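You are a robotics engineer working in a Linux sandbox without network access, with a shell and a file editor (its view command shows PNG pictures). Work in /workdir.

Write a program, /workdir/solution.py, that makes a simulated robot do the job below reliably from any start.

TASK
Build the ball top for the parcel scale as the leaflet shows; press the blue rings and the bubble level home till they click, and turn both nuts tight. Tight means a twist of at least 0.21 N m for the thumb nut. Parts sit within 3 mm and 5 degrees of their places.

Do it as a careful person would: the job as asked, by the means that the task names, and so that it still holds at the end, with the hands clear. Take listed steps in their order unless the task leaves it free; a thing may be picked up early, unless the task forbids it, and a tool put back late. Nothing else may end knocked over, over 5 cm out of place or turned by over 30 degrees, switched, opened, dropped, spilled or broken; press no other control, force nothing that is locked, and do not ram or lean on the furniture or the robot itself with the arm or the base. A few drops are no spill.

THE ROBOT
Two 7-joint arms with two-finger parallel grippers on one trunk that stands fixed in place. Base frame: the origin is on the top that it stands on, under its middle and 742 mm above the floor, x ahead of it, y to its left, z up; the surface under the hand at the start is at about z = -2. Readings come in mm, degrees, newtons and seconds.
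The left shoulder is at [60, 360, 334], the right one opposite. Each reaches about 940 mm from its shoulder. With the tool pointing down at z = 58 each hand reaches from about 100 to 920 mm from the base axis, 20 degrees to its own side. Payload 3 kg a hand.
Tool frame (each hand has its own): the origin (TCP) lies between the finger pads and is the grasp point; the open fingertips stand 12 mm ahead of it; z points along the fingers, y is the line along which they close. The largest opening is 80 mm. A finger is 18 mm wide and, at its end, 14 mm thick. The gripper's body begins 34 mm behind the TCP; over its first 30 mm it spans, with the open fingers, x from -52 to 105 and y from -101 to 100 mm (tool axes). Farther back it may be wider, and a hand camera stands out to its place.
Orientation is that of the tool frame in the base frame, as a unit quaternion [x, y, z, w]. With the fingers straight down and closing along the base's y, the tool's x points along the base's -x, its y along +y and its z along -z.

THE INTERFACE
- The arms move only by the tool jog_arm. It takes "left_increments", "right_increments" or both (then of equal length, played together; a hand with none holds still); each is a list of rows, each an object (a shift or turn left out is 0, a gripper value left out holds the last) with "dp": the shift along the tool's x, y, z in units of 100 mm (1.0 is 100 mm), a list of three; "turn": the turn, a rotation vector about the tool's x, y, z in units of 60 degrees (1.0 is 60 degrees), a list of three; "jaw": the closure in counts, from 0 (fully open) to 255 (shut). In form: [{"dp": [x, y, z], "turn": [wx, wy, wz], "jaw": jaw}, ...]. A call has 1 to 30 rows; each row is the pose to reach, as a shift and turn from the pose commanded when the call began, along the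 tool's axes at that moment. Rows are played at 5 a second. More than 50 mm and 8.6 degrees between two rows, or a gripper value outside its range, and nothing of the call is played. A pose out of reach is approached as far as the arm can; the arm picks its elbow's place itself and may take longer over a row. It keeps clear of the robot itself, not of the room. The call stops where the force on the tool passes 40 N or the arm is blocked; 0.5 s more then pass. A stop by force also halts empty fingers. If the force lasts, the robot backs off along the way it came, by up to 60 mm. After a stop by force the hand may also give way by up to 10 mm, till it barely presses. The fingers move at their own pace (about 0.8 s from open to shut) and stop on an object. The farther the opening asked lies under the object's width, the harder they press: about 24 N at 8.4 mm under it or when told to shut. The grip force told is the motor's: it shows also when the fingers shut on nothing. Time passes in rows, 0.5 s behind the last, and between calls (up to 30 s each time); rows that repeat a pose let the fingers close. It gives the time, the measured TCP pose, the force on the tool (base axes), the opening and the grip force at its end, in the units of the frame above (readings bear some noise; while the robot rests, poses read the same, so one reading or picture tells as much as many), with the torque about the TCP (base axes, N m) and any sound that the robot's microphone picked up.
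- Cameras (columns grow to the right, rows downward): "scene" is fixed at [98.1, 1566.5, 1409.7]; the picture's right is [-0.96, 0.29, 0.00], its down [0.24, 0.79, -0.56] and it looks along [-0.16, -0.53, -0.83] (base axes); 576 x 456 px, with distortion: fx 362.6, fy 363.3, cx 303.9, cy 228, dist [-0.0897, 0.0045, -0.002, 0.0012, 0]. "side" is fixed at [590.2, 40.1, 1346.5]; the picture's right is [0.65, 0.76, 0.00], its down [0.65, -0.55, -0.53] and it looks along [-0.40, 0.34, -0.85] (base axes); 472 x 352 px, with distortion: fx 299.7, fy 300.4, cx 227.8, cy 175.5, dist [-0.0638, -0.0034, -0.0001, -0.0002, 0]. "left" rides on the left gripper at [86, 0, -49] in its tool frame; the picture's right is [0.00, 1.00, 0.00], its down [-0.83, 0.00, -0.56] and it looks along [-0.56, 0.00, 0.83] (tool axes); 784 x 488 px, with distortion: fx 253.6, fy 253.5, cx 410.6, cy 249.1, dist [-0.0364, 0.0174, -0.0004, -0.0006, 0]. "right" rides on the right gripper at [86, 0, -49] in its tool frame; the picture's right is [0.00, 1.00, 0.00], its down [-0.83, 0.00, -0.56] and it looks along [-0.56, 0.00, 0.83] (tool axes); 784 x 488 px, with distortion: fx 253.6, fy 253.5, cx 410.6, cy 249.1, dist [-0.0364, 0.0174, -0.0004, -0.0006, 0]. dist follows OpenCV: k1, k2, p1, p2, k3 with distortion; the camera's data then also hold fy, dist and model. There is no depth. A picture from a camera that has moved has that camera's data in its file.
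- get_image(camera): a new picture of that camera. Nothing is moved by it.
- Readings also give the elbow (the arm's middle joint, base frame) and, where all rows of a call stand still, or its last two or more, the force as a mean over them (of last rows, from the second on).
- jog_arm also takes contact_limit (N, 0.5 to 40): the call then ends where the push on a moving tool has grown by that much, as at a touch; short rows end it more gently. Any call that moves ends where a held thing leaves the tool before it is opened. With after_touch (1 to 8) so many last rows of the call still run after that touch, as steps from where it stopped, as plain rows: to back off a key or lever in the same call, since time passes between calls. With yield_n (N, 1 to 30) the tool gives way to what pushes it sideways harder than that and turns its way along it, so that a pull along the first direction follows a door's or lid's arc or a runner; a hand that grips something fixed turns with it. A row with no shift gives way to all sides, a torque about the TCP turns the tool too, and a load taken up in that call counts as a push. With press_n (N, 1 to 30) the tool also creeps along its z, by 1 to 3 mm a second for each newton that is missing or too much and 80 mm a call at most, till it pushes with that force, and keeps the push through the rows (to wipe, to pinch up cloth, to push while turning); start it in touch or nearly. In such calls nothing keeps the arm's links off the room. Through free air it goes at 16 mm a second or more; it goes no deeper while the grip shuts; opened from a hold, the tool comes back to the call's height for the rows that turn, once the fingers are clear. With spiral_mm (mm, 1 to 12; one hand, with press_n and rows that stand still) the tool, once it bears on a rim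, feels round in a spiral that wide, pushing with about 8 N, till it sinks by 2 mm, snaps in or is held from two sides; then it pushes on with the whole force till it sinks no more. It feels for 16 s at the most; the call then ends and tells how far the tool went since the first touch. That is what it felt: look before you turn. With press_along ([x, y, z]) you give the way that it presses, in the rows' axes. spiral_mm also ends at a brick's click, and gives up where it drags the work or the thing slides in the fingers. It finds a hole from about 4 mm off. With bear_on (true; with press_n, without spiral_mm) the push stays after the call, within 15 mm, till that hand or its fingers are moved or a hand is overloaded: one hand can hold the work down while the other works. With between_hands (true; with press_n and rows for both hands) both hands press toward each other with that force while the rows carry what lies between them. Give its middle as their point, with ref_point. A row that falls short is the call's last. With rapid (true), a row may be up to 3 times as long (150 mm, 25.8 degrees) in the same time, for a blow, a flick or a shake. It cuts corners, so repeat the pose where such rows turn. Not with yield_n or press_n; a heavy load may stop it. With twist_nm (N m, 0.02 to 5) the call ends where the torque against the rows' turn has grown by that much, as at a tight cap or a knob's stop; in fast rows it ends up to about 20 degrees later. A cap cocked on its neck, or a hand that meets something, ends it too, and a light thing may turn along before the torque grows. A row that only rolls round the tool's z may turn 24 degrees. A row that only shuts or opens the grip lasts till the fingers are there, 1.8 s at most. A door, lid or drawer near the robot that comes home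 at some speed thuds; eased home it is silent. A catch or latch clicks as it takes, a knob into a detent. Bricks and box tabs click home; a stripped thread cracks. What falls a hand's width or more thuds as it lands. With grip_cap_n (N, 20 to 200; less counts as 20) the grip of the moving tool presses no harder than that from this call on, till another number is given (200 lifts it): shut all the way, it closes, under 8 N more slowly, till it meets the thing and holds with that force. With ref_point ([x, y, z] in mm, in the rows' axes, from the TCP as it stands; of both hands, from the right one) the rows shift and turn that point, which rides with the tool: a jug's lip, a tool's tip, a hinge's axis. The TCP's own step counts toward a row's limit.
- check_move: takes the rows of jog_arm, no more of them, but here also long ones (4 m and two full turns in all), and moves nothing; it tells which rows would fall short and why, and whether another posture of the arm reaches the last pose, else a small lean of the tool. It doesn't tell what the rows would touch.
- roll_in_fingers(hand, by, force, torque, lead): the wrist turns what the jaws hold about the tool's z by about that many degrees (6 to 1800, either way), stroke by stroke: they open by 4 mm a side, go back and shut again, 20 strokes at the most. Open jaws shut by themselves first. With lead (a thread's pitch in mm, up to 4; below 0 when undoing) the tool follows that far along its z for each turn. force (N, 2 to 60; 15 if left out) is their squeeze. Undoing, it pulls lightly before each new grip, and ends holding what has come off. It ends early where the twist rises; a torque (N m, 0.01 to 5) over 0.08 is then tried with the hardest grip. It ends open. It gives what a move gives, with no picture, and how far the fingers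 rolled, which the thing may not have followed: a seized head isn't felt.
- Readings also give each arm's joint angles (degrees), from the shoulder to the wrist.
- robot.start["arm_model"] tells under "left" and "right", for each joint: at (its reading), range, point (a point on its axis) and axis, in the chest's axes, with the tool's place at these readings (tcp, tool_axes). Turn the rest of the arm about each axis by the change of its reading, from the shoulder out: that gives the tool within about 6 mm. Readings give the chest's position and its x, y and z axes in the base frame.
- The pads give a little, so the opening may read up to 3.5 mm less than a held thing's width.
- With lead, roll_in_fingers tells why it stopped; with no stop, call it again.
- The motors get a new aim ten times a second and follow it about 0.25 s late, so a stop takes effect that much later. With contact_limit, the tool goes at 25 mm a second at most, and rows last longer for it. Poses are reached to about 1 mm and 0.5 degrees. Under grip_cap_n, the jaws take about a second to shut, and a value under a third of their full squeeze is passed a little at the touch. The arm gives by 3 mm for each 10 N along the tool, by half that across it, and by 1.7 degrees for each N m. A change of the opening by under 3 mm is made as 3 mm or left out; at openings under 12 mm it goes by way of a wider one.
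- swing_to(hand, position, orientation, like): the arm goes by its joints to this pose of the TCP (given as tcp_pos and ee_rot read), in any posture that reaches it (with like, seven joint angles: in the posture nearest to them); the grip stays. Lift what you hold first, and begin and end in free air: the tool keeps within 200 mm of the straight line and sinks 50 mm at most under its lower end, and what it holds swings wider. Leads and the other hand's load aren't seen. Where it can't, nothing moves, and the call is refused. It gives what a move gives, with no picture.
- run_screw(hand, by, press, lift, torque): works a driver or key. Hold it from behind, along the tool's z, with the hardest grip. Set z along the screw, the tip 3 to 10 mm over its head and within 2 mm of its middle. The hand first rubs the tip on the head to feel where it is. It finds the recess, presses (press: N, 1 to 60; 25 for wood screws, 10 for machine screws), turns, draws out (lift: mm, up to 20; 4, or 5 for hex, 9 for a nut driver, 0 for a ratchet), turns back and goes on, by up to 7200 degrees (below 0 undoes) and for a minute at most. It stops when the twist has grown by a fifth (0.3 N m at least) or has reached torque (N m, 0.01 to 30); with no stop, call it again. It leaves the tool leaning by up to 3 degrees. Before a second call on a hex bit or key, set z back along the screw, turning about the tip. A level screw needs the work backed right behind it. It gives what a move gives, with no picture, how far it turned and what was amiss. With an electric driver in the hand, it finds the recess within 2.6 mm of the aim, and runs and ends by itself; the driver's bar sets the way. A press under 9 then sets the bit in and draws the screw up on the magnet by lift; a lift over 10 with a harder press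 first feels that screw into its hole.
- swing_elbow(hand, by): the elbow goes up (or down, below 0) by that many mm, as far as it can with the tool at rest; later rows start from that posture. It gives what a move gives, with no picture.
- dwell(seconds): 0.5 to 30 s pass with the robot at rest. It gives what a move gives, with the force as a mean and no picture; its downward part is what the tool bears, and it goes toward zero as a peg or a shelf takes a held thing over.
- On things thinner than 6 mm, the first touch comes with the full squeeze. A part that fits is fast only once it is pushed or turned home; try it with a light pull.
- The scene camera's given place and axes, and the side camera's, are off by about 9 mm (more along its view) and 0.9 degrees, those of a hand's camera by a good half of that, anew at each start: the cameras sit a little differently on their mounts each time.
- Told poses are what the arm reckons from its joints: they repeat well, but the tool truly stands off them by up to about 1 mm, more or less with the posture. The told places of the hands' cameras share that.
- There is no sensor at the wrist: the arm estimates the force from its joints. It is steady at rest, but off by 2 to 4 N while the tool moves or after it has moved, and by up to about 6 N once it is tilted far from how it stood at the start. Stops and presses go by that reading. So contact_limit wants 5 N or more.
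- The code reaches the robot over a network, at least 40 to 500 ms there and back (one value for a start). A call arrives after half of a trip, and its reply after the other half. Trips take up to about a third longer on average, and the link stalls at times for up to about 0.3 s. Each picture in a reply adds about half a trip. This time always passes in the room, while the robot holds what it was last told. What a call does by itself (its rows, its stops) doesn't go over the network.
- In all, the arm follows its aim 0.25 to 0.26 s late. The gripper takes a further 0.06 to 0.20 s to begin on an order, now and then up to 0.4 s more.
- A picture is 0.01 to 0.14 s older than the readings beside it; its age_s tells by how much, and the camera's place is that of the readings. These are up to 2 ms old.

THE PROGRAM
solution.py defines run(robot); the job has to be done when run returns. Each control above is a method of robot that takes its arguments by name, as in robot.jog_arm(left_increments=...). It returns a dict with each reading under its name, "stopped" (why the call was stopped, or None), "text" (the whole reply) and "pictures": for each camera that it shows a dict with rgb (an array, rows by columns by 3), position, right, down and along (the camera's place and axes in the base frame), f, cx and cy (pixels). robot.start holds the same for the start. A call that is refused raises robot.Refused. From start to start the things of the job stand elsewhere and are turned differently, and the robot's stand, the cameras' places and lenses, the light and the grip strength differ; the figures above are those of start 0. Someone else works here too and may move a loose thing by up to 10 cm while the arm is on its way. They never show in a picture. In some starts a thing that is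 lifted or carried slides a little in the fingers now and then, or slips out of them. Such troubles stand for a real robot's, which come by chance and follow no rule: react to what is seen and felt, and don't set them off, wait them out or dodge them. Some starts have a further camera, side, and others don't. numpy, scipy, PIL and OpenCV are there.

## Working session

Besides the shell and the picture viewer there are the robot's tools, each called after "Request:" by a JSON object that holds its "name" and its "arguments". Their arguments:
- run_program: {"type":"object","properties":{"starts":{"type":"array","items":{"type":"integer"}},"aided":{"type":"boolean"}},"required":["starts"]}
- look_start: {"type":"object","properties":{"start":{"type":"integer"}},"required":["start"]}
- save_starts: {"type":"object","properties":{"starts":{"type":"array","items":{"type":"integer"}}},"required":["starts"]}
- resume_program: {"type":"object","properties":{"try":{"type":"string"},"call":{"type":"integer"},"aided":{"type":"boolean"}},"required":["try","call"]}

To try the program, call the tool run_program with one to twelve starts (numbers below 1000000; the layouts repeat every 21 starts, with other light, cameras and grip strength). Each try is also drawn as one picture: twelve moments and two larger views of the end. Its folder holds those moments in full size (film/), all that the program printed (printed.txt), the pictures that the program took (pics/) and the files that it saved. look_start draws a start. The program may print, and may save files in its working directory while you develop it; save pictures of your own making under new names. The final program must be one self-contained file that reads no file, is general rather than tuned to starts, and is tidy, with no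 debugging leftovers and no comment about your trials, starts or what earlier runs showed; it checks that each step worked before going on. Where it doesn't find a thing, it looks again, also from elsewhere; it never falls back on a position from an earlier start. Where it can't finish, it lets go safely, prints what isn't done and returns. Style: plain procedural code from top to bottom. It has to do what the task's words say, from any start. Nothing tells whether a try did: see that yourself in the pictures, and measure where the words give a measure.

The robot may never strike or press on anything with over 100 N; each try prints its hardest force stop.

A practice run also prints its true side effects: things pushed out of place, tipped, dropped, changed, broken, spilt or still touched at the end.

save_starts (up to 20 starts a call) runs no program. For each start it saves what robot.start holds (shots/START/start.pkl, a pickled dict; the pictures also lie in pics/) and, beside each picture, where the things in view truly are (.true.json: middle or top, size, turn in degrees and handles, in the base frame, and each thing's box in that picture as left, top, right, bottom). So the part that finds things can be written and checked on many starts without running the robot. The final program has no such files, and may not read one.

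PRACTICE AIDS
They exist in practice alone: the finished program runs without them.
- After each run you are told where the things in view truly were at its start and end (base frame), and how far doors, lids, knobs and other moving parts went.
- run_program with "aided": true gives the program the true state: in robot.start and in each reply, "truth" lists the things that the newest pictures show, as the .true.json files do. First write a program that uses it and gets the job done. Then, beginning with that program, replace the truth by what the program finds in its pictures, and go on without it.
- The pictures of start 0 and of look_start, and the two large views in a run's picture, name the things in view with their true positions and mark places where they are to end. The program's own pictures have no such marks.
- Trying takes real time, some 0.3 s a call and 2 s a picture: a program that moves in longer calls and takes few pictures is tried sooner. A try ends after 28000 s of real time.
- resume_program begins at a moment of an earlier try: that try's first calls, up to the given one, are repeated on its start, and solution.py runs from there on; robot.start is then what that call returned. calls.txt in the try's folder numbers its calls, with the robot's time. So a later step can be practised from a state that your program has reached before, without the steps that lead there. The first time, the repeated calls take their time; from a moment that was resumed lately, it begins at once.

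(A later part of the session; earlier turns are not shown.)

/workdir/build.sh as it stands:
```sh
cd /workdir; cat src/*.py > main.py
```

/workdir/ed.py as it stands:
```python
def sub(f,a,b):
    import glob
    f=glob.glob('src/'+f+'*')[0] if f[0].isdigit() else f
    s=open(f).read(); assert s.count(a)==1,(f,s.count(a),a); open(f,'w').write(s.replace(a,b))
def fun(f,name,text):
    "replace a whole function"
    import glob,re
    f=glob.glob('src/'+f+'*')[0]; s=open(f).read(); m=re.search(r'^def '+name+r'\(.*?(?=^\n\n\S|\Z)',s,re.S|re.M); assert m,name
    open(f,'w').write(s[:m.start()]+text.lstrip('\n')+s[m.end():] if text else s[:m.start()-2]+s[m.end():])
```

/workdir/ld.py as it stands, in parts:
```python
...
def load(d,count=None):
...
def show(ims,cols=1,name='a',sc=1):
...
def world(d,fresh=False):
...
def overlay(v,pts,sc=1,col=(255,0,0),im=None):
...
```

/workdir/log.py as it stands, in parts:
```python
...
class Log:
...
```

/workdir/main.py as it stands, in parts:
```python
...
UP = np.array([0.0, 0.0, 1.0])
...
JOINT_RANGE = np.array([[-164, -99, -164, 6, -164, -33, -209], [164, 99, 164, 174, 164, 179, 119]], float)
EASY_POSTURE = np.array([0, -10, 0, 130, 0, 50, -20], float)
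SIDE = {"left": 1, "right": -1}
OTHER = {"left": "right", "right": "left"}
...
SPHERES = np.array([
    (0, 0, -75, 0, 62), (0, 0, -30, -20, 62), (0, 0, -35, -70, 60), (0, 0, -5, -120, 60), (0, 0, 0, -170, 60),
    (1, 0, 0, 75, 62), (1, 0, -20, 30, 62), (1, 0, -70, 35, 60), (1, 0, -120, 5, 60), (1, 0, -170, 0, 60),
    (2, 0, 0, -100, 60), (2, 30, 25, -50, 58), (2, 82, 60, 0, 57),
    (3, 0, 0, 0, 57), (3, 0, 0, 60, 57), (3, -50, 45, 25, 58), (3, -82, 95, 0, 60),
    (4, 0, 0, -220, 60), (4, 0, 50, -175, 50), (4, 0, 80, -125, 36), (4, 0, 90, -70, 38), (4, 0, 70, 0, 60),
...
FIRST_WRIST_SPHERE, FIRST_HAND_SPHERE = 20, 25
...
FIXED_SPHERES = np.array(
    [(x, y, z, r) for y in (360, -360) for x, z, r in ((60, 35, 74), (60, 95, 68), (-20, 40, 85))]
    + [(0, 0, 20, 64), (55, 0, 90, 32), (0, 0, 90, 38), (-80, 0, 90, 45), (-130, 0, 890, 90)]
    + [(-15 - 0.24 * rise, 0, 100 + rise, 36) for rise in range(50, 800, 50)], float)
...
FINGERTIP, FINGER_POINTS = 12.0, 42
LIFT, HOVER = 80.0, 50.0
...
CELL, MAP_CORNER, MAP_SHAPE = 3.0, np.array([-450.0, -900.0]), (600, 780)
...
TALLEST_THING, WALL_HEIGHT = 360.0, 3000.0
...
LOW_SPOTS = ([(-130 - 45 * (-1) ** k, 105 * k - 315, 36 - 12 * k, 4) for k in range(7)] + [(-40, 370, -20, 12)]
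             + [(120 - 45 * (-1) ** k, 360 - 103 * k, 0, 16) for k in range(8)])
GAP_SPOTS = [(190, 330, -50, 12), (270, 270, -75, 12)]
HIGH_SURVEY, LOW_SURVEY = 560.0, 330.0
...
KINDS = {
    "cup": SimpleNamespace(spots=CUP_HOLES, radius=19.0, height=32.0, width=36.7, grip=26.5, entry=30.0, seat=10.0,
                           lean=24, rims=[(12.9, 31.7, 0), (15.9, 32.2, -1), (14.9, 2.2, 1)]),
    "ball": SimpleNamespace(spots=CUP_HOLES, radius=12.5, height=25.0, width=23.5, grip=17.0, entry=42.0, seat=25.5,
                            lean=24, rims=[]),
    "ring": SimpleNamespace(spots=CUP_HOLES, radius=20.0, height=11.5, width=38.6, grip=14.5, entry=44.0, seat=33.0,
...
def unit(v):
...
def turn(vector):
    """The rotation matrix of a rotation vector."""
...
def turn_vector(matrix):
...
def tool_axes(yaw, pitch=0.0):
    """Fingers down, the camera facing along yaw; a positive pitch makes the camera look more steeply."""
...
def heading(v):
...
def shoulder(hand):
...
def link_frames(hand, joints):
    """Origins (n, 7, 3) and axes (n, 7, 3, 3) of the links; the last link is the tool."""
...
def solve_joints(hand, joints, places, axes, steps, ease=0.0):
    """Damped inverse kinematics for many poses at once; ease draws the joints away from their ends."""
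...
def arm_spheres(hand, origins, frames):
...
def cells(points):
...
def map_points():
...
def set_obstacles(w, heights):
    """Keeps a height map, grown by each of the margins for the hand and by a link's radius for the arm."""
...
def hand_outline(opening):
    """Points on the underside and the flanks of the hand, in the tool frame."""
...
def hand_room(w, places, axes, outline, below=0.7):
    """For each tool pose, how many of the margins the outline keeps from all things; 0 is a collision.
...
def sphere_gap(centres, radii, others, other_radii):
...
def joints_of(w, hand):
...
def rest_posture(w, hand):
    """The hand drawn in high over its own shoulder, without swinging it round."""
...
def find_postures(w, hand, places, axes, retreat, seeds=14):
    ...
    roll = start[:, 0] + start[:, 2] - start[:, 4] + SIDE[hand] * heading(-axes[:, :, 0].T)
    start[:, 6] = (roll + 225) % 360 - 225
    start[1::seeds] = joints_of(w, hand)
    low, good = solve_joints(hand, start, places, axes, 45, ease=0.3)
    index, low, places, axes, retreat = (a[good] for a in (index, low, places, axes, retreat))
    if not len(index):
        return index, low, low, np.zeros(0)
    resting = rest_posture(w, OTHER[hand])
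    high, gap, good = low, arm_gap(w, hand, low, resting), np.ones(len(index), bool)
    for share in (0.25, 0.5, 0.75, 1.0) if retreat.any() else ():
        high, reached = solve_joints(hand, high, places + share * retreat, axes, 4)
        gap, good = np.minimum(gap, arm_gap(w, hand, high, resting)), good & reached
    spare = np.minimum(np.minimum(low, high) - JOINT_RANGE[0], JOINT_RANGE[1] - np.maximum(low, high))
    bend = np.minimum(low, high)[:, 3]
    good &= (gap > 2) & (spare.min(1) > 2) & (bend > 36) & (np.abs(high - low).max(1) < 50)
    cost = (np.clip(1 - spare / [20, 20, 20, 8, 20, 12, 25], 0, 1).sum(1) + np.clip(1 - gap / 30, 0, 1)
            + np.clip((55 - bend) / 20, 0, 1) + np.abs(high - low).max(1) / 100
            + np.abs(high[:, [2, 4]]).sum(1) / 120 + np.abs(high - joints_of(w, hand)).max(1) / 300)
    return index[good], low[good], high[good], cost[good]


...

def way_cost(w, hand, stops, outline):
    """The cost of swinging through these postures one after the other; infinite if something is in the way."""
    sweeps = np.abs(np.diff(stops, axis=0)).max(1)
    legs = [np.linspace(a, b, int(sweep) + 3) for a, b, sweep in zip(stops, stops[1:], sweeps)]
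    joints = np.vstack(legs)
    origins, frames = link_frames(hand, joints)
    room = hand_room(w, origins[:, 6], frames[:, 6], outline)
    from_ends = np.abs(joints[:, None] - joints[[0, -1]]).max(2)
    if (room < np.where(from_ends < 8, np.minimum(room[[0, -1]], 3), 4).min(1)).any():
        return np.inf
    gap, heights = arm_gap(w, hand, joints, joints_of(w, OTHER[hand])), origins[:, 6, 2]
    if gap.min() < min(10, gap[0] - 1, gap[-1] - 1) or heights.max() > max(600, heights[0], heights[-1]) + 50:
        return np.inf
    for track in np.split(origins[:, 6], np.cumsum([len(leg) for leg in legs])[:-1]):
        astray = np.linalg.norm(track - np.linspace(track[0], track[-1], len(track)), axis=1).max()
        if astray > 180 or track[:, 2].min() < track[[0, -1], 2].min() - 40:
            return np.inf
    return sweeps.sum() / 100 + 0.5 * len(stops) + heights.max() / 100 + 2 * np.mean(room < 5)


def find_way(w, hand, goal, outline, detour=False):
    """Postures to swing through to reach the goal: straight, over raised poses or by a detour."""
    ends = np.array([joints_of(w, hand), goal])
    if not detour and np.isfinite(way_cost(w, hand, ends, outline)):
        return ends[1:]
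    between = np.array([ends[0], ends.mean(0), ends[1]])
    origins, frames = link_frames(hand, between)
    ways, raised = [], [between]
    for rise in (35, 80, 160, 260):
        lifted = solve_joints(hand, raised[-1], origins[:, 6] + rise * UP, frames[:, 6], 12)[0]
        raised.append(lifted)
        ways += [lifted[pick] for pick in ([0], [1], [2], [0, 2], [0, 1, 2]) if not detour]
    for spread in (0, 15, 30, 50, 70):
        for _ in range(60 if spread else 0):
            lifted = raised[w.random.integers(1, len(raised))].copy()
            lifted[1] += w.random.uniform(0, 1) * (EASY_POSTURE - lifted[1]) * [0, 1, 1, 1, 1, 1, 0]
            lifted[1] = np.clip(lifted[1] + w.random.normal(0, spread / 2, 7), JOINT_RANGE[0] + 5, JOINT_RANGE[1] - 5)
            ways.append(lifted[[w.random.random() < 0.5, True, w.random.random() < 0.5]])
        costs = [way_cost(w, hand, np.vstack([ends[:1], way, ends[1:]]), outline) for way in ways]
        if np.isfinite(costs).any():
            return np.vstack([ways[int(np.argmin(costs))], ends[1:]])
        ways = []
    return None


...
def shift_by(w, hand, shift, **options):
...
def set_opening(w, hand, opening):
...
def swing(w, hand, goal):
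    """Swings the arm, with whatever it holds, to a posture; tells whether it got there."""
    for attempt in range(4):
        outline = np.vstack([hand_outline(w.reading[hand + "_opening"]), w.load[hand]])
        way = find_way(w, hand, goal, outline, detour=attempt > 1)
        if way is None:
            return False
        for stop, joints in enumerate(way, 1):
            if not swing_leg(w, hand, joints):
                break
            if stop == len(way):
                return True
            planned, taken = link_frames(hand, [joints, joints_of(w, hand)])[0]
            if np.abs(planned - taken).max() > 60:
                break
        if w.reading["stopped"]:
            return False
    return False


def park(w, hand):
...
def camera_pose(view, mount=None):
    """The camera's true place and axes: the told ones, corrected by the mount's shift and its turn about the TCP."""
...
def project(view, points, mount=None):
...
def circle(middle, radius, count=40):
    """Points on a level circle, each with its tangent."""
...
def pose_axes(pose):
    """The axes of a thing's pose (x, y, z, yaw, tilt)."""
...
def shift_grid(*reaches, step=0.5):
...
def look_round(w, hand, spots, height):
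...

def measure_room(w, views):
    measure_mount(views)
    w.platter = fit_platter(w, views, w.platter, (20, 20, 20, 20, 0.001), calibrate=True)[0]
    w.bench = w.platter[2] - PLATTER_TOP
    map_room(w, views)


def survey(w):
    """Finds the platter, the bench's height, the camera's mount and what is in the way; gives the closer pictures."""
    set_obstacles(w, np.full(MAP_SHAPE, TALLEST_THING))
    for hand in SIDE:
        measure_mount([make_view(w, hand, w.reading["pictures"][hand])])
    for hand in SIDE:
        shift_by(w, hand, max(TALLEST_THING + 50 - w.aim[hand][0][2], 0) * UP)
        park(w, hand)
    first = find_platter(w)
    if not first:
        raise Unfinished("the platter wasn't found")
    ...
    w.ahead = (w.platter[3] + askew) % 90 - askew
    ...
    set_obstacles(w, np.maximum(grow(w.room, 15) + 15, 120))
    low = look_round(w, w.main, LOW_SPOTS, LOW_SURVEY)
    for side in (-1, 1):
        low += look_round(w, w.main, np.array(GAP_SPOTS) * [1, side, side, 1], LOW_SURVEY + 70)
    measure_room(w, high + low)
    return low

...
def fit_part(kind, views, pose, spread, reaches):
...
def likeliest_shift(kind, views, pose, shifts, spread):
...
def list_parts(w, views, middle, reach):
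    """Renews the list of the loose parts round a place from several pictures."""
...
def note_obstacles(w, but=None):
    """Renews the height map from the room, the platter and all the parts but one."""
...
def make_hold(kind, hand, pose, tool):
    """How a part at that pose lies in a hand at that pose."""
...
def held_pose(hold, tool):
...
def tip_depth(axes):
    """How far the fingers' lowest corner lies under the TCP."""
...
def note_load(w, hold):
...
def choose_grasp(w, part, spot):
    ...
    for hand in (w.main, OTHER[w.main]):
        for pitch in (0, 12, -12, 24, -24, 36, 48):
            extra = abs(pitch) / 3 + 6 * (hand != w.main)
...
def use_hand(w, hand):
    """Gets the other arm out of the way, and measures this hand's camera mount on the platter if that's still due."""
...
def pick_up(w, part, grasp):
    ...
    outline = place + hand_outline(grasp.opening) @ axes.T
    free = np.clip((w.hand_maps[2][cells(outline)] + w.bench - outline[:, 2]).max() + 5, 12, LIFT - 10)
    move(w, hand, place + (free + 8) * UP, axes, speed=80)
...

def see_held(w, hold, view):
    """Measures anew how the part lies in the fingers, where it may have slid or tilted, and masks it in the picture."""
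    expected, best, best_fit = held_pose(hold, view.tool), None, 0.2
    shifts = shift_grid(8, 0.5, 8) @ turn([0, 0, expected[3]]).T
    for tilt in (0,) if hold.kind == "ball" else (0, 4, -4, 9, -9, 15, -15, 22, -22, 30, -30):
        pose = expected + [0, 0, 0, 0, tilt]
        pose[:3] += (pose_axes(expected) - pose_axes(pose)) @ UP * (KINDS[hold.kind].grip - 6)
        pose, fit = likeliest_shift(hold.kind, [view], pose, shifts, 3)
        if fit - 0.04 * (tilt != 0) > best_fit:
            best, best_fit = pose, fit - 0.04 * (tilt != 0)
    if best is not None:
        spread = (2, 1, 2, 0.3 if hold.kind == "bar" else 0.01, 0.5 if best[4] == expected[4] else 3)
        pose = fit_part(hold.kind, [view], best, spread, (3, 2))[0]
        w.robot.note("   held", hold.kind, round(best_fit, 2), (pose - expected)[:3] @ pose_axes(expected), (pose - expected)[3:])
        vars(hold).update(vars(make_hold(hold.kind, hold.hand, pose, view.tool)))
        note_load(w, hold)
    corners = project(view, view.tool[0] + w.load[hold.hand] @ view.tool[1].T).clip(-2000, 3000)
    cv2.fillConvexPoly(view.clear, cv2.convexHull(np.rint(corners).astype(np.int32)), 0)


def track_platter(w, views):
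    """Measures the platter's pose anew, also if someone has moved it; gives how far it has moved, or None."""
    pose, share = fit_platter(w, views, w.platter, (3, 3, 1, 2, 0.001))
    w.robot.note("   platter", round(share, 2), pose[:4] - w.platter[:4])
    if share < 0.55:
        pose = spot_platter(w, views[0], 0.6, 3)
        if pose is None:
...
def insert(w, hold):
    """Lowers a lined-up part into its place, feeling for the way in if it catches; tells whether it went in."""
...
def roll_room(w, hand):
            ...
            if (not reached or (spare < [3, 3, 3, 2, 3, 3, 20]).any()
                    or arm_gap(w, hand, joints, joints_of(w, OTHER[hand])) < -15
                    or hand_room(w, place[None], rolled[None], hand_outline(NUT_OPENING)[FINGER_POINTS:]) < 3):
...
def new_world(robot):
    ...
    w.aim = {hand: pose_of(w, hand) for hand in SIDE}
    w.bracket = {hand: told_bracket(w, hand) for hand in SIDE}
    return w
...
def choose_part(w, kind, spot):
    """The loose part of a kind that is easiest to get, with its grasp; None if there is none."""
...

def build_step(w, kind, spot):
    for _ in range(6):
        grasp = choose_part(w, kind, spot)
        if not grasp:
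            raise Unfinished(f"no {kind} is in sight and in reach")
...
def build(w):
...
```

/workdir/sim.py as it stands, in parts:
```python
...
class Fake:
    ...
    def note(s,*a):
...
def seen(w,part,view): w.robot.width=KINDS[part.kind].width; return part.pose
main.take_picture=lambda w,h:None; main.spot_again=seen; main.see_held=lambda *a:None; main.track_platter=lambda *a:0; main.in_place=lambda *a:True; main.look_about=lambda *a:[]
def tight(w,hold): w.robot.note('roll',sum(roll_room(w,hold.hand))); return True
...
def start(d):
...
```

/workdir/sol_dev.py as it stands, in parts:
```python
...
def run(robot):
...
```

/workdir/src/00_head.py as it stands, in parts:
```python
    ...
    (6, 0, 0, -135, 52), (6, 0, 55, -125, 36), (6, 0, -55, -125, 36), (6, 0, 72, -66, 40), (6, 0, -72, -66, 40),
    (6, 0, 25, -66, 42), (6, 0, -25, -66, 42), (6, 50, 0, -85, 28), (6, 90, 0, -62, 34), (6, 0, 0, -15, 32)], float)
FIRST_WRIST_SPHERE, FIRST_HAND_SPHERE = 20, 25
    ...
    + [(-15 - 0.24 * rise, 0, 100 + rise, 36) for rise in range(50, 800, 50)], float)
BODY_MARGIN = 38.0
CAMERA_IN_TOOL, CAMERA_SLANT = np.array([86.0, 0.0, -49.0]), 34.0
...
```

```bash
cd /workdir && python - <<'E'
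from ed import *
sub('00','BODY_MARGIN = 38.0','SWING_MARGIN, JOG_MARGIN = 38.0, 16.0')
sub('00','(6, 90, 0, -62, 34), (6, 0, 0, -15, 32)], float)','(6, 90, 0, -62, 34), (6, -40, 0, -42, 28),\n    (6, 0, 0, -15, 32)], float)')
fun('20','arm_gap','''
def arm_gap(w, hand, joints, other_joints, margin=SWING_MARGIN):
    """For each posture, the least gap from the arm to the room and, beyond the margin, to the robot's other parts."""
    centres, radii = arm_spheres(hand, *link_frames(hand, joints)), SPHERES[:, 4]
    other = arm_spheres(OTHER[hand], *link_frames(OTHER[hand], other_joints))[0]
    wrist, palm = FIRST_WRIST_SPHERE, FIRST_HAND_SPHERE
    links = centres[:, 10:palm + 1]
    return np.min([sphere_gap(centres[:, wrist:], radii[wrist:], centres[:, :10], radii[:10]) - margin,
                   sphere_gap(centres[:, palm:], radii[palm:], centres[:, 10:19], radii[10:19]),
                   sphere_gap(centres[:, 10:], radii[10:], FIXED_SPHERES[:, :3], FIXED_SPHERES[:, 3]) - margin,
                   sphere_gap(centres[:, 10:], radii[10:], other, radii) - margin,
                   (links[..., 2] - w.bench - w.arm_map[cells(links)]).min(1)], 0)
''')
sub('20','''    high, gap, good = low, arm_gap(w, hand, low, resting), np.ones(len(index), bool)
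    for share in (0.25, 0.5, 0.75, 1.0) if retreat.any() else ():
        high, reached = solve_joints(hand, high, places + share * retreat, axes, 4)
        gap, good = np.minimum(gap, arm_gap(w, hand, high, resting)), good & reached
''','''    high, gap, good = low, np.inf, np.ones(len(index), bool)
    for share in (0.25, 0.5, 0.75, 1.0) if retreat.any() else ():
        gap = np.minimum(gap, arm_gap(w, hand, high, resting, JOG_MARGIN))
        high, reached = solve_joints(hand, high, places + share * retreat, axes, 4)
        good &= reached
    gap = np.minimum(gap, arm_gap(w, hand, high, resting))
''')
sub('80','arm_gap(w, hand, joints, joints_of(w, OTHER[hand])) < -15','arm_gap(w, hand, joints, joints_of(w, OTHER[hand]), JOG_MARGIN) < 7')
sub('70','(0, 12, -12, 24, -24, 36, 48)','(0, 12, -12, 24, -24, -33, 36, 46, 56)')
sub('80','''    if share < 0.55:
''','''    if share < (0.4 if np.abs(pose[:4] - w.platter[:4]).max() < 2 else 0.55):
''')
fun('80','see_held','''
def see_held(w, hold, view):
    """Measures anew how the part lies in the fingers, where it may have slid or tilted, and masks it in the picture.

    A ball's outline is too faint to tell its distance, so it is only looked for across the line of sight.
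    """
    expected, ball, best, best_fit = held_pose(hold, view.tool), hold.kind == "ball", None, 0.2
    shifts = shift_grid(8, 0.5, 8) @ turn([0, 0, expected[3]]).T
    if ball:
        shifts = shift_grid(0, 0, 5)[:, 2:] * unit(np.cross(view.tool[0] - camera_pose(view)[0], view.tool[1][:, 1]))
    for tilt in (0,) if ball else (0, 4, -4, 9, -9, 15, -15, 22, -22, 30, -30):
        pose = expected + [0, 0, 0, 0, tilt]
        pose[:3] += (pose_axes(expected) - pose_axes(pose)) @ UP * (KINDS[hold.kind].grip - 6)
        pose, fit = likeliest_shift(hold.kind, [view], pose, shifts, 3)
        if fit - 0.04 * (tilt != 0) > best_fit:
            best, best_fit = pose, fit - 0.04 * (tilt != 0)
    if best is not None:
        spread = (2, 1, 2, 0.3 if hold.kind == "bar" else 0.01, 0.5 if best[4] == expected[4] else 3)
        pose = best if ball else fit_part(hold.kind, [view], best, spread, (3, 2))[0]
        w.robot.note("   held", hold.kind, round(best_fit, 2), (pose - expected)[:3] @ pose_axes(expected), (pose - expected)[3:])
        vars(hold).update(vars(make_hold(hold.kind, hold.hand, pose, view.tool)))
        note_load(w, hold)
    corners = project(view, view.tool[0] + w.load[hold.hand] @ view.tool[1].T).clip(-2000, 3000)
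    cv2.fillConvexPoly(view.clear, cv2.convexHull(np.rint(corners).astype(np.int32)), 0)
''')
E
cat > sims.sh <<'E'
#!/bin/bash
# sims.sh run... : dry runs on two processors
sh build.sh; printf 'runs/%s\n' "$@" | OMP_NUM_THREADS=1 OPENBLAS_NUM_THREADS=1 timeout 570 xargs -P2 -n1 python sim.py 2>&1
E
bash sims.sh 014_start5 014_start8 022_start3 014_start9 021_start1 014_start48
```

```text
014_start5 140s cup[308 554]l c4 p-12, cup[415 548]l c5 p12, cup[571 609]l c5 p-12, c, cup[143 521]l c8 p-12, ball[264  59]l c4 p-12, ball[358  34]l c5 p12, b, b, ball[550  61]l c7 p-12, ring[385 118]l c6 p12, ring[171 138]l c7 p-12, ring[ 46 194]l c11 p-12, NOWAY left [-42.   6.  37. 160. 144. -25. -30.] [ 142.   13.  -59.  161. -153.  -27.  -23.], FAILED, ring[ 46 194]l c16 p-12 n, NOWAY left [-42.   6.  37. 160. 144. -25. -30.] [ 134.   12.  -57.  162. -148.  -26.  -14.], FAILED, ring[ 46 194]l c21 p-12, NOWAY left [-42.   6.  37. 160. 144. -25. -30.] [ 134.   12.  -57.  162. -148.  -26.  -14.], FAILED, ring[ 46 194]l c29 p-12, NOWAY left [-42.   6.  37. 160. 144. -25. -30.] [ 137.   12.  -56.  161. -153.  -27.  -16.], FAILED, ring[ 46 194]l c35 p-12, NOWAY left [-42.   6.  37. 160. 144. -25. -30.] [ 138.   12.  -57.  161. -152.  -27.  -17.], FAILED, ring[ 46 194]l c41 p-12, NOWAY left [-42.   6.  37. 160. 144. -25. -30.] [ 136.   12.  -58.  162. -149.  -27.  -12.], FAILED UNFINISHED the ring wouldn't go in [('ring', array([ 46., 194.])), ('ring', array([103.,  65.])), ('ring', array([643.,  43.]))]
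014_start8 170s c, cup[278 234]l c6 p-12, cup[230 396]l c8 p-12, cup[174 249]l c9 p-12, cup[186 325]l c30 p56 RELAY, c, b, ball[392 204]l c5 p-12, b, b, b, r, ring[ 343 -231]l c6 p-12, ring[ 179 -216]l c5 p-12, ring[  13 -164]r c16 p12 n, NOWAY right [  9. -45.   0. 105.   0. 120.   0.] [ 116.   13.  -28.  156. -153.  -26. -178.], FAILED, ring[108 -88]l c18 p-24 RELAY, r, ring[  13 -164]r c21 p12, NOWAY right [  9. -45.   0. 105.   0. 120.   0.] [ 116.   13.  -28.  156. -153.  -26. -178.], FAILED, ring[  13 -164]r c27 p12, NOWAY right [  9. -45.   0. 105.   0. 120.   0.] [ 116.   13.  -28.  156. -153.  -26. -178.], FAILED, ring[  13 -164]r c33 p12, NOWAY right [  9. -45.   0. 105.   0. 120.   0.] [ 116.   13.  -28.  156. -153.  -26. -178.], FAILED, ring[  13 -164]r c39 p12, NOWAY right [  9. -45.   0. 105.   0. 120.   0.] [ 115.   13.  -28.  156. -153.  -26. -178.], FAILED, ring[  13 -164]r c45 p12, NOWAY right [  9. -45.   0. 105.   0. 120.   0.] [ 116.   13.  -28.  156. -153.  -26. -178.], FAILED, ring[  13 -164]r c51 p12, NOWAY right [  9. -45.   0. 105.   0. 120.   0.] [ 115.   13.  -28.  156. -153.  -26. -178.], FAILED UNFINISHED the ring wouldn't go in [('ring', array([  13., -164.]))]
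022_start3 66s c, c, cup[279 278]l c6 p12, cup[281 381]l c7 p-12, cup[195 367]l c30 p56 RELAY, c, b, b, b, b, b, r, r, r, r, r, l, b, n, roll 310, n, roll 150 OK
014_start9 38s c, c, c, c, cup[875 578]l c43 p56 RELAY, c, b, b, b, b, ball[635 481]l c9, r, r, r, r, ring[203 480]l c7 p-12, l, b, nut[272 291]l c14 p-12 RELAY, n, roll 320 UNFINISHED no nut is in sight and in reach [('nut', array([627., 100.]))]
014_start48 27s c, c, c, c, c, b, b, b, b, ball[557 139]l c42 p46 RELAY n, b, r, r, r, r, r, l, b, n, roll 310, n, roll 310 OK
021_start1 61s c, c, c, c, c, b, b, b, b, b, r, r, r, ring[179 458]l c27 p46 RELAY, r, ring[197 298]r c26 p-24 RELAY, r, l, b, n, roll 320, n, roll 310 OK
```

```bash
cd /workdir && cat > t25.py <<'E'
from sim import *
ims=[]
for d,xy in (('runs/014_start5',(643,43)),('runs/014_start9',(627,100))):
    w=start(d); part=min(w.parts,key=lambda p:np.linalg.norm(p.pose[:2]-xy)); note_obstacles(w,part); k=KINDS[part.kind]
    P=map_points()[w.tall>0]-part.pose[:2]; L=P@turn([0,0,w.ahead])[:2,:2]; n=np.abs(L[:,0])<10
    print(d,part.kind,'ahead',round(w.ahead),'wall',round(w.wall[1]-part.pose[:2]@w.wall[0]),'left',L[n&(L[:,1]>0),1].min().round(),'right',L[n&(L[:,1]<0),1].max().round(),'h',np.median(w.tall[w.tall>0][n&(abs(L[:,1])<130)]))
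    O=[(y,p,r,o) for y in range(0,360,5) for p in range(-20,61,4) for r in range(-24,25,6) for o in(0,1,-1)]
    A=np.array([tool_axes(y,p)@turn([r,0,0]) for y,p,r,o in O]); O=np.array(O); best=[]
    for o in (0,1,-1):
        op=80 if o else 2*k.radius+8; s=O[:,3]==o; a=A[s]; H=hand_outline(op); low=-(H[:FINGER_POINTS]@a[:,2].T).min(0)
        pl=part.pose[:3]+(low+2)[:,None]*UP+o*(37-k.radius)*unit(a[:,:,1]*[1,1,0])
        body=np.vstack([H[FINGER_POINTS:]]+[circle((0,0,z),48,12)[:,0] for z in(-110,-150,-190,-230)])
        r=hand_room(w,pl,a,body,below=.3)
        for ro in (0,6,12,18,24):
            m=np.abs(O[s][:,2])==ro; print('  off',o,'roll',ro,'room',r[m].max(),(r[m]==r[m].max()).sum(),O[s][m][r[m].argmax()][:3]) if r[m].max() else 0
    V=world(d)[1]; ims+=[v.rgb for v in V[-4:-2]]
show(ims,2,sc=.8)
E
python t25.py
```

```text
runs/014_start5 ring ahead 1 wall 98 left 62.0 right -94.0 h 211.8537
  off -1 roll 18 room 1 2 [305   4 -18]
  off -1 roll 24 room 1 5 [270  32 -24]
runs/014_start9 nut ahead -39 wall 127 left 66.0 right -99.0 h 213.51442
  off 0 roll 6 room 1 3 [ 25 -12   6]
  off 0 roll 12 room 1 9 [ 25 -20  12]
  off 0 roll 18 room 2 3 [35 -4 18]
  off 0 roll 24 room 2 5 [35 -8 24]
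  off 1 roll 0 room 2 4 [ 25 -20   0]
  off 1 roll 6 room 2 11 [ 25 -12  -6]
  off 1 roll 12 room 2 9 [ 20 -12 -12]
  off 1 roll 18 room 2 13 [ 20  -8 -18]
  off 1 roll 24 room 3 2 [55  8 24]
  off -1 roll 0 room 1 4 [80  0  0]
  off -1 roll 6 room 2 3 [275  12  -6]
  off -1 roll 12 room 3 3 [275   8 -12]
  off -1 roll 18 room 3 5 [270  12 -18]
  off -1 roll 24 room 3 10 [245  32 -24]
```

View /workdir/v/a.png

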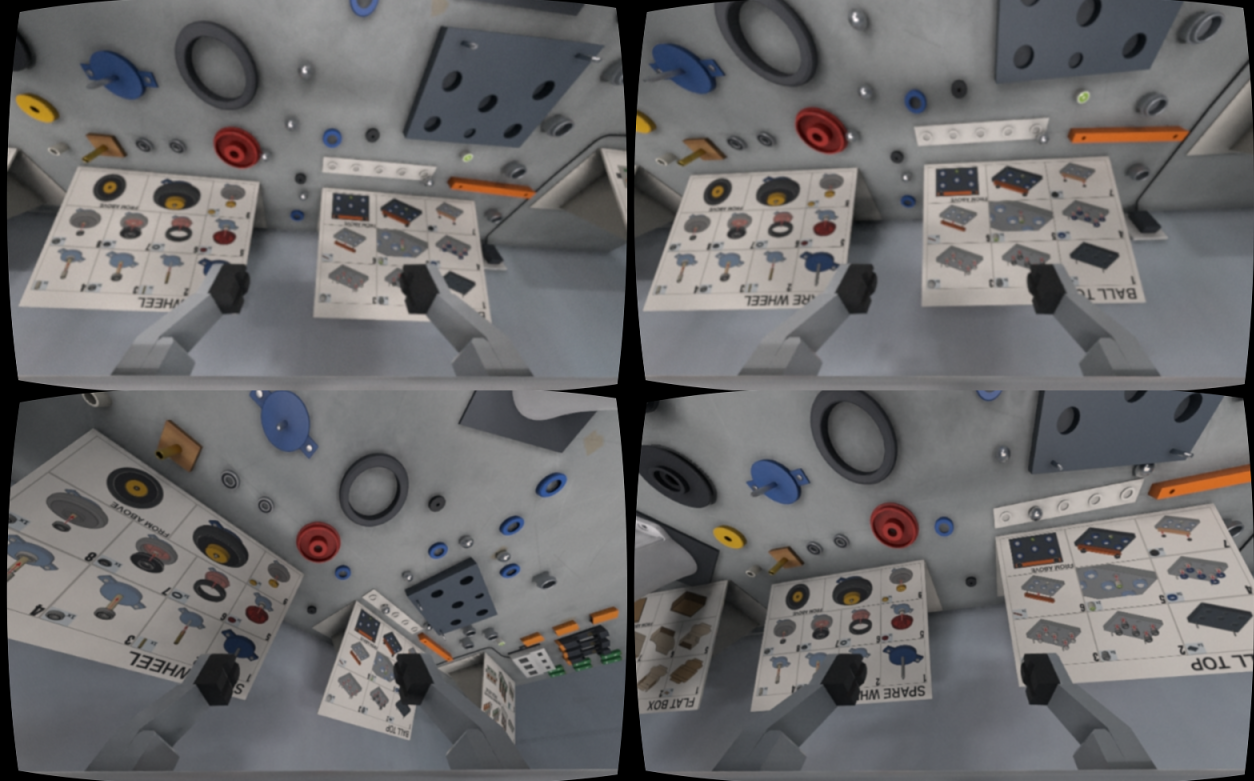

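```bash
cd /workdir
python - <<'E'
from ed import *
fun('20','way_cost','''
def way_cost(w, hand, stops, outline, ends):
    """The cost of swinging through some postures on a way between two ends; infinite if something is in the way."""
    sweeps = np.abs(np.diff(stops, axis=0)).max(1)
    legs = [ends] + [np.linspace(a, b, int(sweep) + 3) for a, b, sweep in zip(stops, stops[1:], sweeps)]
    joints = np.vstack(legs)
    origins, frames = link_frames(hand, joints)
    room = hand_room(w, origins[:, 6], frames[:, 6], outline)
    if (room < np.where(np.abs(joints[:, None] - ends).max(2) < 8, np.minimum(room[:2], 3), 4).min(1)).any():
        return np.inf
    gap, heights = arm_gap(w, hand, joints, joints_of(w, OTHER[hand])), origins[:, 6, 2]
    if gap.min() < min(10, *gap[:2] - 1) or heights.max() > max(600, *heights[:2]) + 50:
        return np.inf
    for track in np.split(origins[:, 6], np.cumsum([len(leg) for leg in legs]))[1:-1]:
        astray = np.linalg.norm(track - np.linspace(track[0], track[-1], len(track)), axis=1).max()
        if astray > 180 or track[:, 2].min() < track[[0, -1], 2].min() - 40:
            return np.inf
    return sweeps.sum() / 100 + 0.5 * len(stops) + heights.max() / 100 + 2 * np.mean(room < 5)


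def search_way(w, hand, ends, outline):
    """Grows trees of clear swings from both ends till they meet; gives the postures to swing through, or None."""
    def clear(first, second):
        return np.isfinite(way_cost(w, hand, np.array([first, second]), outline, ends))

    trees, paths = [[ends[:1]], [ends[1:]]], [None, None]
    for count in range(1200):
        target = ends[0] + w.random.random(7) * (ends[1] - ends[0])
        target[1:6] += w.random.random() * (EASY_POSTURE - target)[1:6]
        target = np.clip(target + w.random.normal(0, 25, 7), JOINT_RANGE[0] + 5, JOINT_RANGE[1] - 5)
        for side in (count % 2, 1 - count % 2):
            path = min(trees[side], key=lambda branch: np.linalg.norm(branch[-1] - target))
            for stop in np.linspace(path[-1], target, int(np.abs(target - path[-1]).max() / 15) + 2)[1:]:
                if not clear(path[-1], stop):
                    break
                path = np.vstack([path, stop])
                trees[side].append(path)
            target, paths[side] = path[-1], path
        if np.allclose(paths[0][-1], paths[1][-1]):
            way, kept = np.vstack([paths[0][:-1], paths[1][::-1]]), [0]
            while kept[-1] < len(way) - 1:
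                onward = range(len(way) - 1, kept[-1], -1)
                kept.append(next((k for k in onward if clear(way[kept[-1]], way[k])), onward[-1]))
            return way[kept[1:]]
    return None
''')
fun('20','find_way','''
def find_way(w, hand, goal, outline, detour=False):
    """Postures to swing through to reach the goal: straight, over raised poses or by a detour; None if there are none."""
    ends = np.array([joints_of(w, hand), goal])
    if not detour and np.isfinite(way_cost(w, hand, ends, outline, ends)):
        return ends[1:]
    between = np.array([ends[0], ends.mean(0), ends[1]])
    origins, frames = link_frames(hand, between)
    ways, raised = [], [between]
    for rise in (35, 80, 160, 260):
        lifted = solve_joints(hand, raised[-1], origins[:, 6] + rise * UP, frames[:, 6], 12)[0]
        raised.append(lifted)
        ways += [lifted[pick] for pick in ([0], [1], [2], [0, 2], [0, 1, 2]) if not detour]
    for spread in (0, 8, 16, 30):
        for _ in range(50 if spread else 0):
            lifted = raised[w.random.integers(1, len(raised))].copy()
            lifted[1, 1:6] += w.random.random() * (EASY_POSTURE - lifted[1])[1:6]
            lifted[1] = np.clip(lifted[1] + w.random.normal(0, spread, 7), JOINT_RANGE[0] + 5, JOINT_RANGE[1] - 5)
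            ways.append(lifted[[w.random.random() < 0.5, True, w.random.random() < 0.5]])
        costs = [way_cost(w, hand, np.vstack([ends[:1], way, ends[1:]]), outline, ends) for way in ways]
        if np.isfinite(costs).any():
            return np.vstack([ways[int(np.argmin(costs))], ends[1:]])
    return search_way(w, hand, ends, outline)
''')
sub('30','''        if way is None:
            return False
''','''        if way is None:
            w.dead_ends[hand].append(goal)
            return False
''')
sub('20','''    cost = (np.clip(1 - spare''','''    for posture in w.dead_ends[hand]:
        good &= np.abs(high - posture).max(1) > 25
    cost = (np.clip(1 - spare''')
sub('90','''    w.bracket =''','''    w.dead_ends = {hand: [] for hand in SIDE}
    w.bracket =''')
sub('90','''def build_step(w, kind, spot):
    for _ in range(6):
        grasp = choose_part(w, kind, spot)
''','''def search_bench(w):
    """Finds the platter and all the loose parts anew."""
    use_hand(w, w.main)
    set_opening(w, w.main, 80)
    views = look_closely(w)
    if views:
        track_platter(w, views[3:] + views[:3])
        list_parts(w, views, w.platter, 680)
        note_obstacles(w)
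    w.robot.note("   looked everywhere", len(views), [(p.kind, *p.pose[:2].round().tolist(), round(float(p.score), 2)) for p in w.parts])


def build_step(w, kind, spot):
    w.dead_ends = {hand: [] for hand in SIDE}
    for _ in range(8):
        grasp = choose_part(w, kind, spot)
        if not grasp:
            search_bench(w)
            grasp = choose_part(w, kind, spot)
''')
sub('55','''    low = look_round(w, w.main, LOW_SPOTS, LOW_SURVEY)
    for side in (-1, 1):
        low += look_round(w, w.main, np.array(GAP_SPOTS) * [1, side, side, 1], LOW_SURVEY + 70)
''','''    low = look_closely(w)
''')
sub('55','''def measure_room(''','''def look_closely(w):
    """Pictures of all the bench round the platter, and into the gaps beside the leaflet."""
    views = look_round(w, w.main, LOW_SPOTS, LOW_SURVEY)
    for side in (-1, 1):
        views += look_round(w, w.main, np.array(GAP_SPOTS) * [1, side, side, 1], LOW_SURVEY + 70)
    return views


def measure_room(''')
sub('70','.max() + 5, 12, LIFT - 10)','.max() + 5, w.bench + 44 - place[2], LIFT - 10)')
sub('sim.py','main.look_about=','main.search_bench=main.look_about=')
E
bash sims.sh 014_start5 014_start8
```

```text
014_start5 91s cup[308 554]l c4 p-12, cup[415 548]l c5 p12, cup[571 609]l c5 p-12, c, cup[143 521]l c8 p-12, ball[264  59]l c4 p-12, ball[358  34]l c5 p12, b, b, ball[550  61]l c7 p-12, ring[385 118]l c6 p12, ring[171 138]l c7 p-12, ring[ 46 194]l c9 p-12 UNFINISHED no ring is in sight and in reach [('ring', array([103.,  65.])), ('ring', array([643.,  43.]))]
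014_start8 157s c, cup[278 234]l c6 p-12, cup[230 396]l c8 p-12, cup[174 249]l c9 p-12, cup[186 325]l c30 p56 RELAY, c, b, ball[392 204]l c5 p-12, b, b, b, r, ring[ 343 -231]l c6 p-12, ring[ 179 -216]l c5 p-12, ring[  13 -164]r c15 p12, NOWAY right [  9. -45.   0. 105.   0. 120.   0.] [ 116.   13.  -28.  156. -153.  -26. -178.], FAILED, ring[108 -88]l c18 p-24 RELAY, r, ring[  13 -164]r c24 p12 n, NOWAY right [  9. -45.   0. 105.   0. 120.   0.] [ 116.   12.  -28.  156. -154.  -27. -177.], FAILED UNFINISHED no ring is in sight and in reach [('ring', array([  13., -164.]))]
```

```bash
cd /workdir && python - <<'E'
from ld import *
w,V,hi=world('runs/014_start8'); ims=[]
S=FIXED_SPHERES[6:]
for v in sorted(V+hi,key=lambda v:np.linalg.norm(project(v,np.array([0,0,100.]))-[400,170]))[:4]:
    e=camera_pose(v)[0]; pts=[]
    for *c,r in S:
        s=unit(e-c); a=unit(np.cross(s,[1,0,0])); pts.append(circle((0,0,0),r,24)[:,0]@np.array([a,np.cross(s,a),s])+c)
    v.clear[:]=1; ims.append(overlay(v,np.vstack(pts))); print(e)
show(ims,2,sc=.9)
E
```

```text
[ 37.82  -6.82 324.18]
[127.63  80.35 324.6 ]
[ 212.03 -127.9   325.06]
[  78.4 -132.7  324.6]
```

View /workdir/v/a.png

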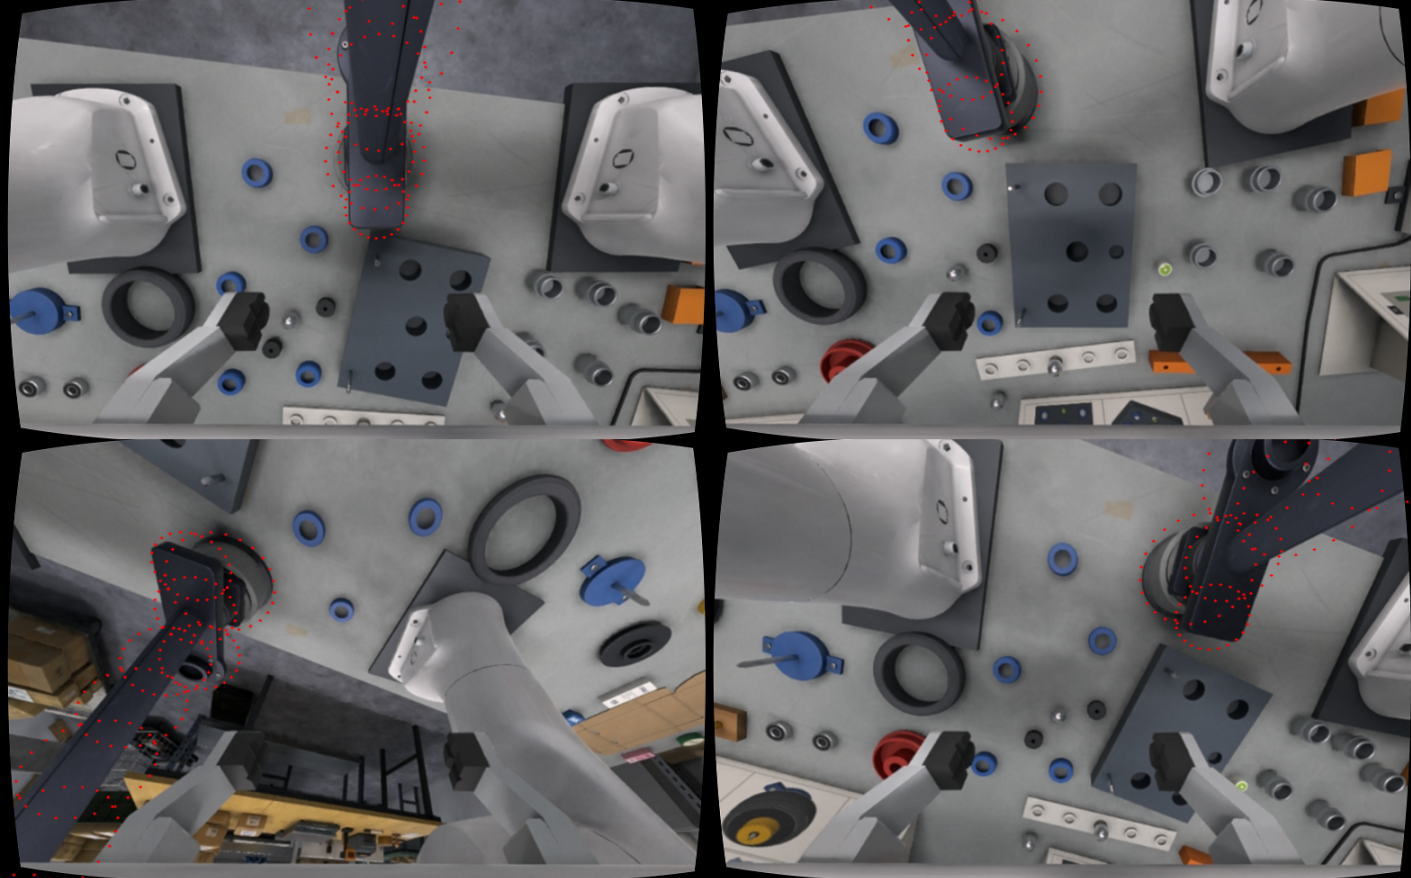

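```bash
cd /workdir && cat > t26.py <<'E'
from sim import *
for d,xy in (('runs/014_start5',(103,65)),('runs/014_start8',(13,-164))):
    w=start(d); part=min(w.parts,key=lambda p:np.linalg.norm(p.pose[:2]-xy)); w.parts=[part]; note_obstacles(w,part); k=KINDS[part.kind]; print(d,part.pose)
    for h in SIDE:
      for p in (0,12,-12,24,-24,36,46):
        Y=np.repeat(np.arange(0,360,10),16); A=np.array([tool_axes(y,p) for y in Y]); pl=part.pose[:3]+(2.5+tip_depth(A[0]))*UP+0*Y[:,None]
        ok=hand_room(w,pl,A,hand_outline(46),below=0)>=1
        st=EASY_POSTURE+w.random.uniform(-1,1,(len(Y),7))*[0,40,90,30,160,40,0]; st[:,0]=-SIDE[h]*heading((pl-shoulder(h)).T)-st[:,2]; st[:,6]=(st[:,0]+st[:,2]-st[:,4]+SIDE[h]*Y+225)%360-225
        q,g=solve_joints(h,st,pl,A,45,ease=.3); g&=ok&(np.minimum(q-JOINT_RANGE[0],JOINT_RANGE[1]-q).min(1)>2)
        if not g.any(): continue
        r=rest_posture(w,OTHER[h]); G=[]; q=q[g]; q0=q
        for z in (0,20,40,60,80,120,160):
            q,gg=solve_joints(h,q,pl[g]+z*UP,A[g],6); G.append(np.where(gg,arm_gap(w,h,q,r,0),-99))
        G=np.array(G).T; b=G[:,0].argmax(); b2=G[:,:5].min(1).argmax(); print(h,p,'yaw',Y[g][b],q0[b].round().astype(int),G[b].round().astype(int),'|',Y[g][b2],G[b2].round().astype(int))
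E
python t26.py
```

```text
runs/014_start5 [102.67  64.68  -2.85   4.31  -0.  ]
left 0 yaw 260 [ 85  19 -13 166 -41  -6  13] [ -3  -9 -12 -99 -99 -99  35] | 200 [ -3  -6  -8  -3   8 -99 -99]
left 12 yaw 240 [ 71  16   5 162 -42  15  -2] [ -8 -19 -27 -23 -11  23  42] | 0 [ -9 -10  -4   6  18  24  32]
left -12 yaw 200 [  93   17   -2  159   92   12 -161] [  4  -2  -1   6  18 -99 -99] | 190 [ 3  2  3  5 12 24 38]
left 24 yaw 0 [ 79  16   1 159  70  25  11] [ 2  3  7 15 22 38 48] | 0 [ 2  3  7 15 22 38 48]
left -24 yaw 190 [  75   16    5  159   79   23 -168] [11  8 10 18 23 39 66] | 190 [11  8 10 18 23 39 66]
left 36 yaw 350 [ 156  -69 -121  153  -64   48   91] [ 6  3  5 12 22 38 57] | 0 [ 5 15 17 22 23 39 65]
left 46 yaw 350 [ 72  23  -5 150  53  52   6] [15 12 12 17 23 38 64] | 0 [12 22 24 23 24 39 58]
right 0 yaw 260 [  70   25    9  147  -25    9 -157] [ -3  -9 -12  -7   5   4   4] | 200 [-3 -6 -8 -3  8  5  2]
right 12 yaw 240 [ 65  27   9 141 -91   6 -78] [ -8 -19 -27 -23 -11  23   5] | 0 [ -9 -10  -4   6  18  24  32]
right -12 yaw 200 [  88   25   -2  143   34   21 -148] [ 4 -2 -1  6 17 28 39] | 190 [ 3  2  3 10 21 30 36]
right 24 yaw 0 [ 79  25   2 141  53  29  31] [ 2  3  7 15 22 38 48] | 0 [ 2  3  7 15 22 38 48]
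right -24 yaw 190 [  44   30   32  142   15   24 -131] [11  8 10 18 23 39 66] | 190 [11  8 10 18 23 39 66]
right 36 yaw 350 [ 76  26   1 139  67  39  24] [ 6  3  5 12 22 38 65] | 0 [ 5 15 17 22 23 39 65]
right 46 yaw 350 [ 76  29  -4 136  70  52  18] [15 12 12 17 23 38 64] | 0 [12 22 24 23 24 39 65]
runs/014_start8 [  13.19 -164.34   -8.64    0.     -0.  ]
left 0 yaw 120 [ -14  -76  112  122   89   64 -193] [12 12 10 12 10 14  9] | 130 [12 12 10 12 11 14 15]
left 12 yaw 230 [-15 -81 110 116  78  71 -75] [ 26  14   4  -2  -6  -2 -18] | 210 [ 17  21  21  15  12  10 -17]
left -12 yaw 30 [-13 -81 110 118  78  66  86] [ 17  21  21  15  12  10 -17] | 30 [ 17  21  21  15  12  10 -17]
left 24 yaw 70 [  59   42   23  121 -119    2  -97] [27 26 27 29 26 13  2] | 70 [27 26 27 29 27 14  2]
left -24 yaw 40 [-15 -85 109 110  67  75 103] [ 15  17  18  19  13  10 -19] | 40 [ 15  17  18  19  13  10 -19]
left 36 yaw 0 [ 90  36  -2 122  62  43  34] [10 15  9  6  7 17  2] | 0 [10 17 16 18 18 25  2]
left 46 yaw 0 [ 72  39  12 120  58  46  32] [11 16 13  8  7 13 19] | 0 [11 16 13  8  7 13 19]
right 0 yaw 230 [  67   21   14  164 -130    7  -20] [ 30  31 -99 -99 -99 -99 -99] | 70 [ -4   2  11  23  36 -99 -99]
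right 12 yaw 240 [  87   16    8  166 -144   15   -2] [ 32  35  40 -99 -99 -99 -99] | 60 [ 20  28  38  43  41 -99 -99]
right -12 yaw 230 [  98   26  -22  164 -101  -15  -52] [ 20  26  24  26  32 -99 -99] | 230 [ 20  26  24  26  32 -99 -99]
right 24 yaw 70 [ 85  14  16 172  28  18   2] [ 27 -99 -99 -99 -99 -99 -99] | 350 [  7  13  17  18  17  17 -99]
right -24 yaw 40 [ 118   14  -11  170 -122   23 -169] [ 15 -99 -99 -99 -99 -99 -99] | 180 [  8  17  18  22  26  28 -99]
right 36 yaw 0 [ 74  16  14 170  95  32  -9] [ 10 -99 -99 -99 -99 -99 -99] | 0 [ 10  17  16  19  25 -99 -99]
right 46 yaw 0 [ 64  19  13 168  84  41  -9] [ 11  16 -99 -99 -99 -99 -99] | 350 [  5  10   9  11  16 -99 -99]
```

```bash
cd /workdir && cat > solution.py <<'E'
import sys,os,re; sys.path.insert(0,'/workdir')
from main import *
from log import Log,restore
def run(robot):
    R=robot; robot=Log(robot); w=new_world(robot); set_obstacles(w,np.full(MAP_SHAPE,TALLEST_THING)); out=open('probe.txt','w')
    for hand in SIDE: shift_by(w, hand, max(TALLEST_THING + 50 - w.aim[hand][0][2], 0) * UP)
    park(w,'left')
    def probe(yaw,pitch,p1,way,h='right'):
        p0,a0=w.aim[h]; a=tool_axes(yaw,pitch); P=[np.array(p1,float)+unit(way)*d for d in np.arange(0,232,8)]
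        rows=[dict(dp=(a0.T@(p-p0)/100).tolist(),turn=(turn_vector(a0.T@a)/60).tolist()) for p in P]
        t=R.check_move(**{h+'_increments':rows})['text']
        m=re.search(r'\(row (\d+): (.*?); short by ([\d.]+)',t); k=int(m.group(1))-1 if m else len(P)-1
        if m: P[k]=P[k]-unit(way)*min(float(m.group(3)),8)
        q=joints_of(w,h)
        for s in np.linspace(0,1,30): q=solve_joints(h,q,p0+s*(P[0]-p0),a0@turn(s*turn_vector(a0.T@a)),4)[0]
        for p in P[:k+1]: q=solve_joints(h,q,p,a,4)[0]
        c=arm_spheres(h,*link_frames(h,q))[0]; G=np.linalg.norm(c[10:,None]-FIXED_SPHERES[:,:3],axis=2)-SPHERES[10:,4:]-FIXED_SPHERES[:,3]; i,j=np.unravel_index(G.argmin(),G.shape)
        print(yaw,pitch,k,P[k].round(),'gap',int(G.min()),SPHERES[10+i].astype(int),FIXED_SPHERES[j].astype(int),m and m.group(2)[-22:],file=out,flush=True)
    for y in (65,0,110):
        for a in ((0,46),(175,-24),(175,0),(90,0),(0,0)): probe(*a,(300 if y<100 else 250,y,15),(-1,0,0))
    for z in (100,200): probe(90,0,(300,0,z),(-1,0,0)); probe(175,0,(260,0,z),(-1,0,0))
    probe(240,12,(230,-164,50),(-1,0,0)); probe(70,24,(230,-164,15),(-1,0,0)); probe(0,36,(230,-164,15),(-1,0,0))
E
```

```text
(no output)
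```

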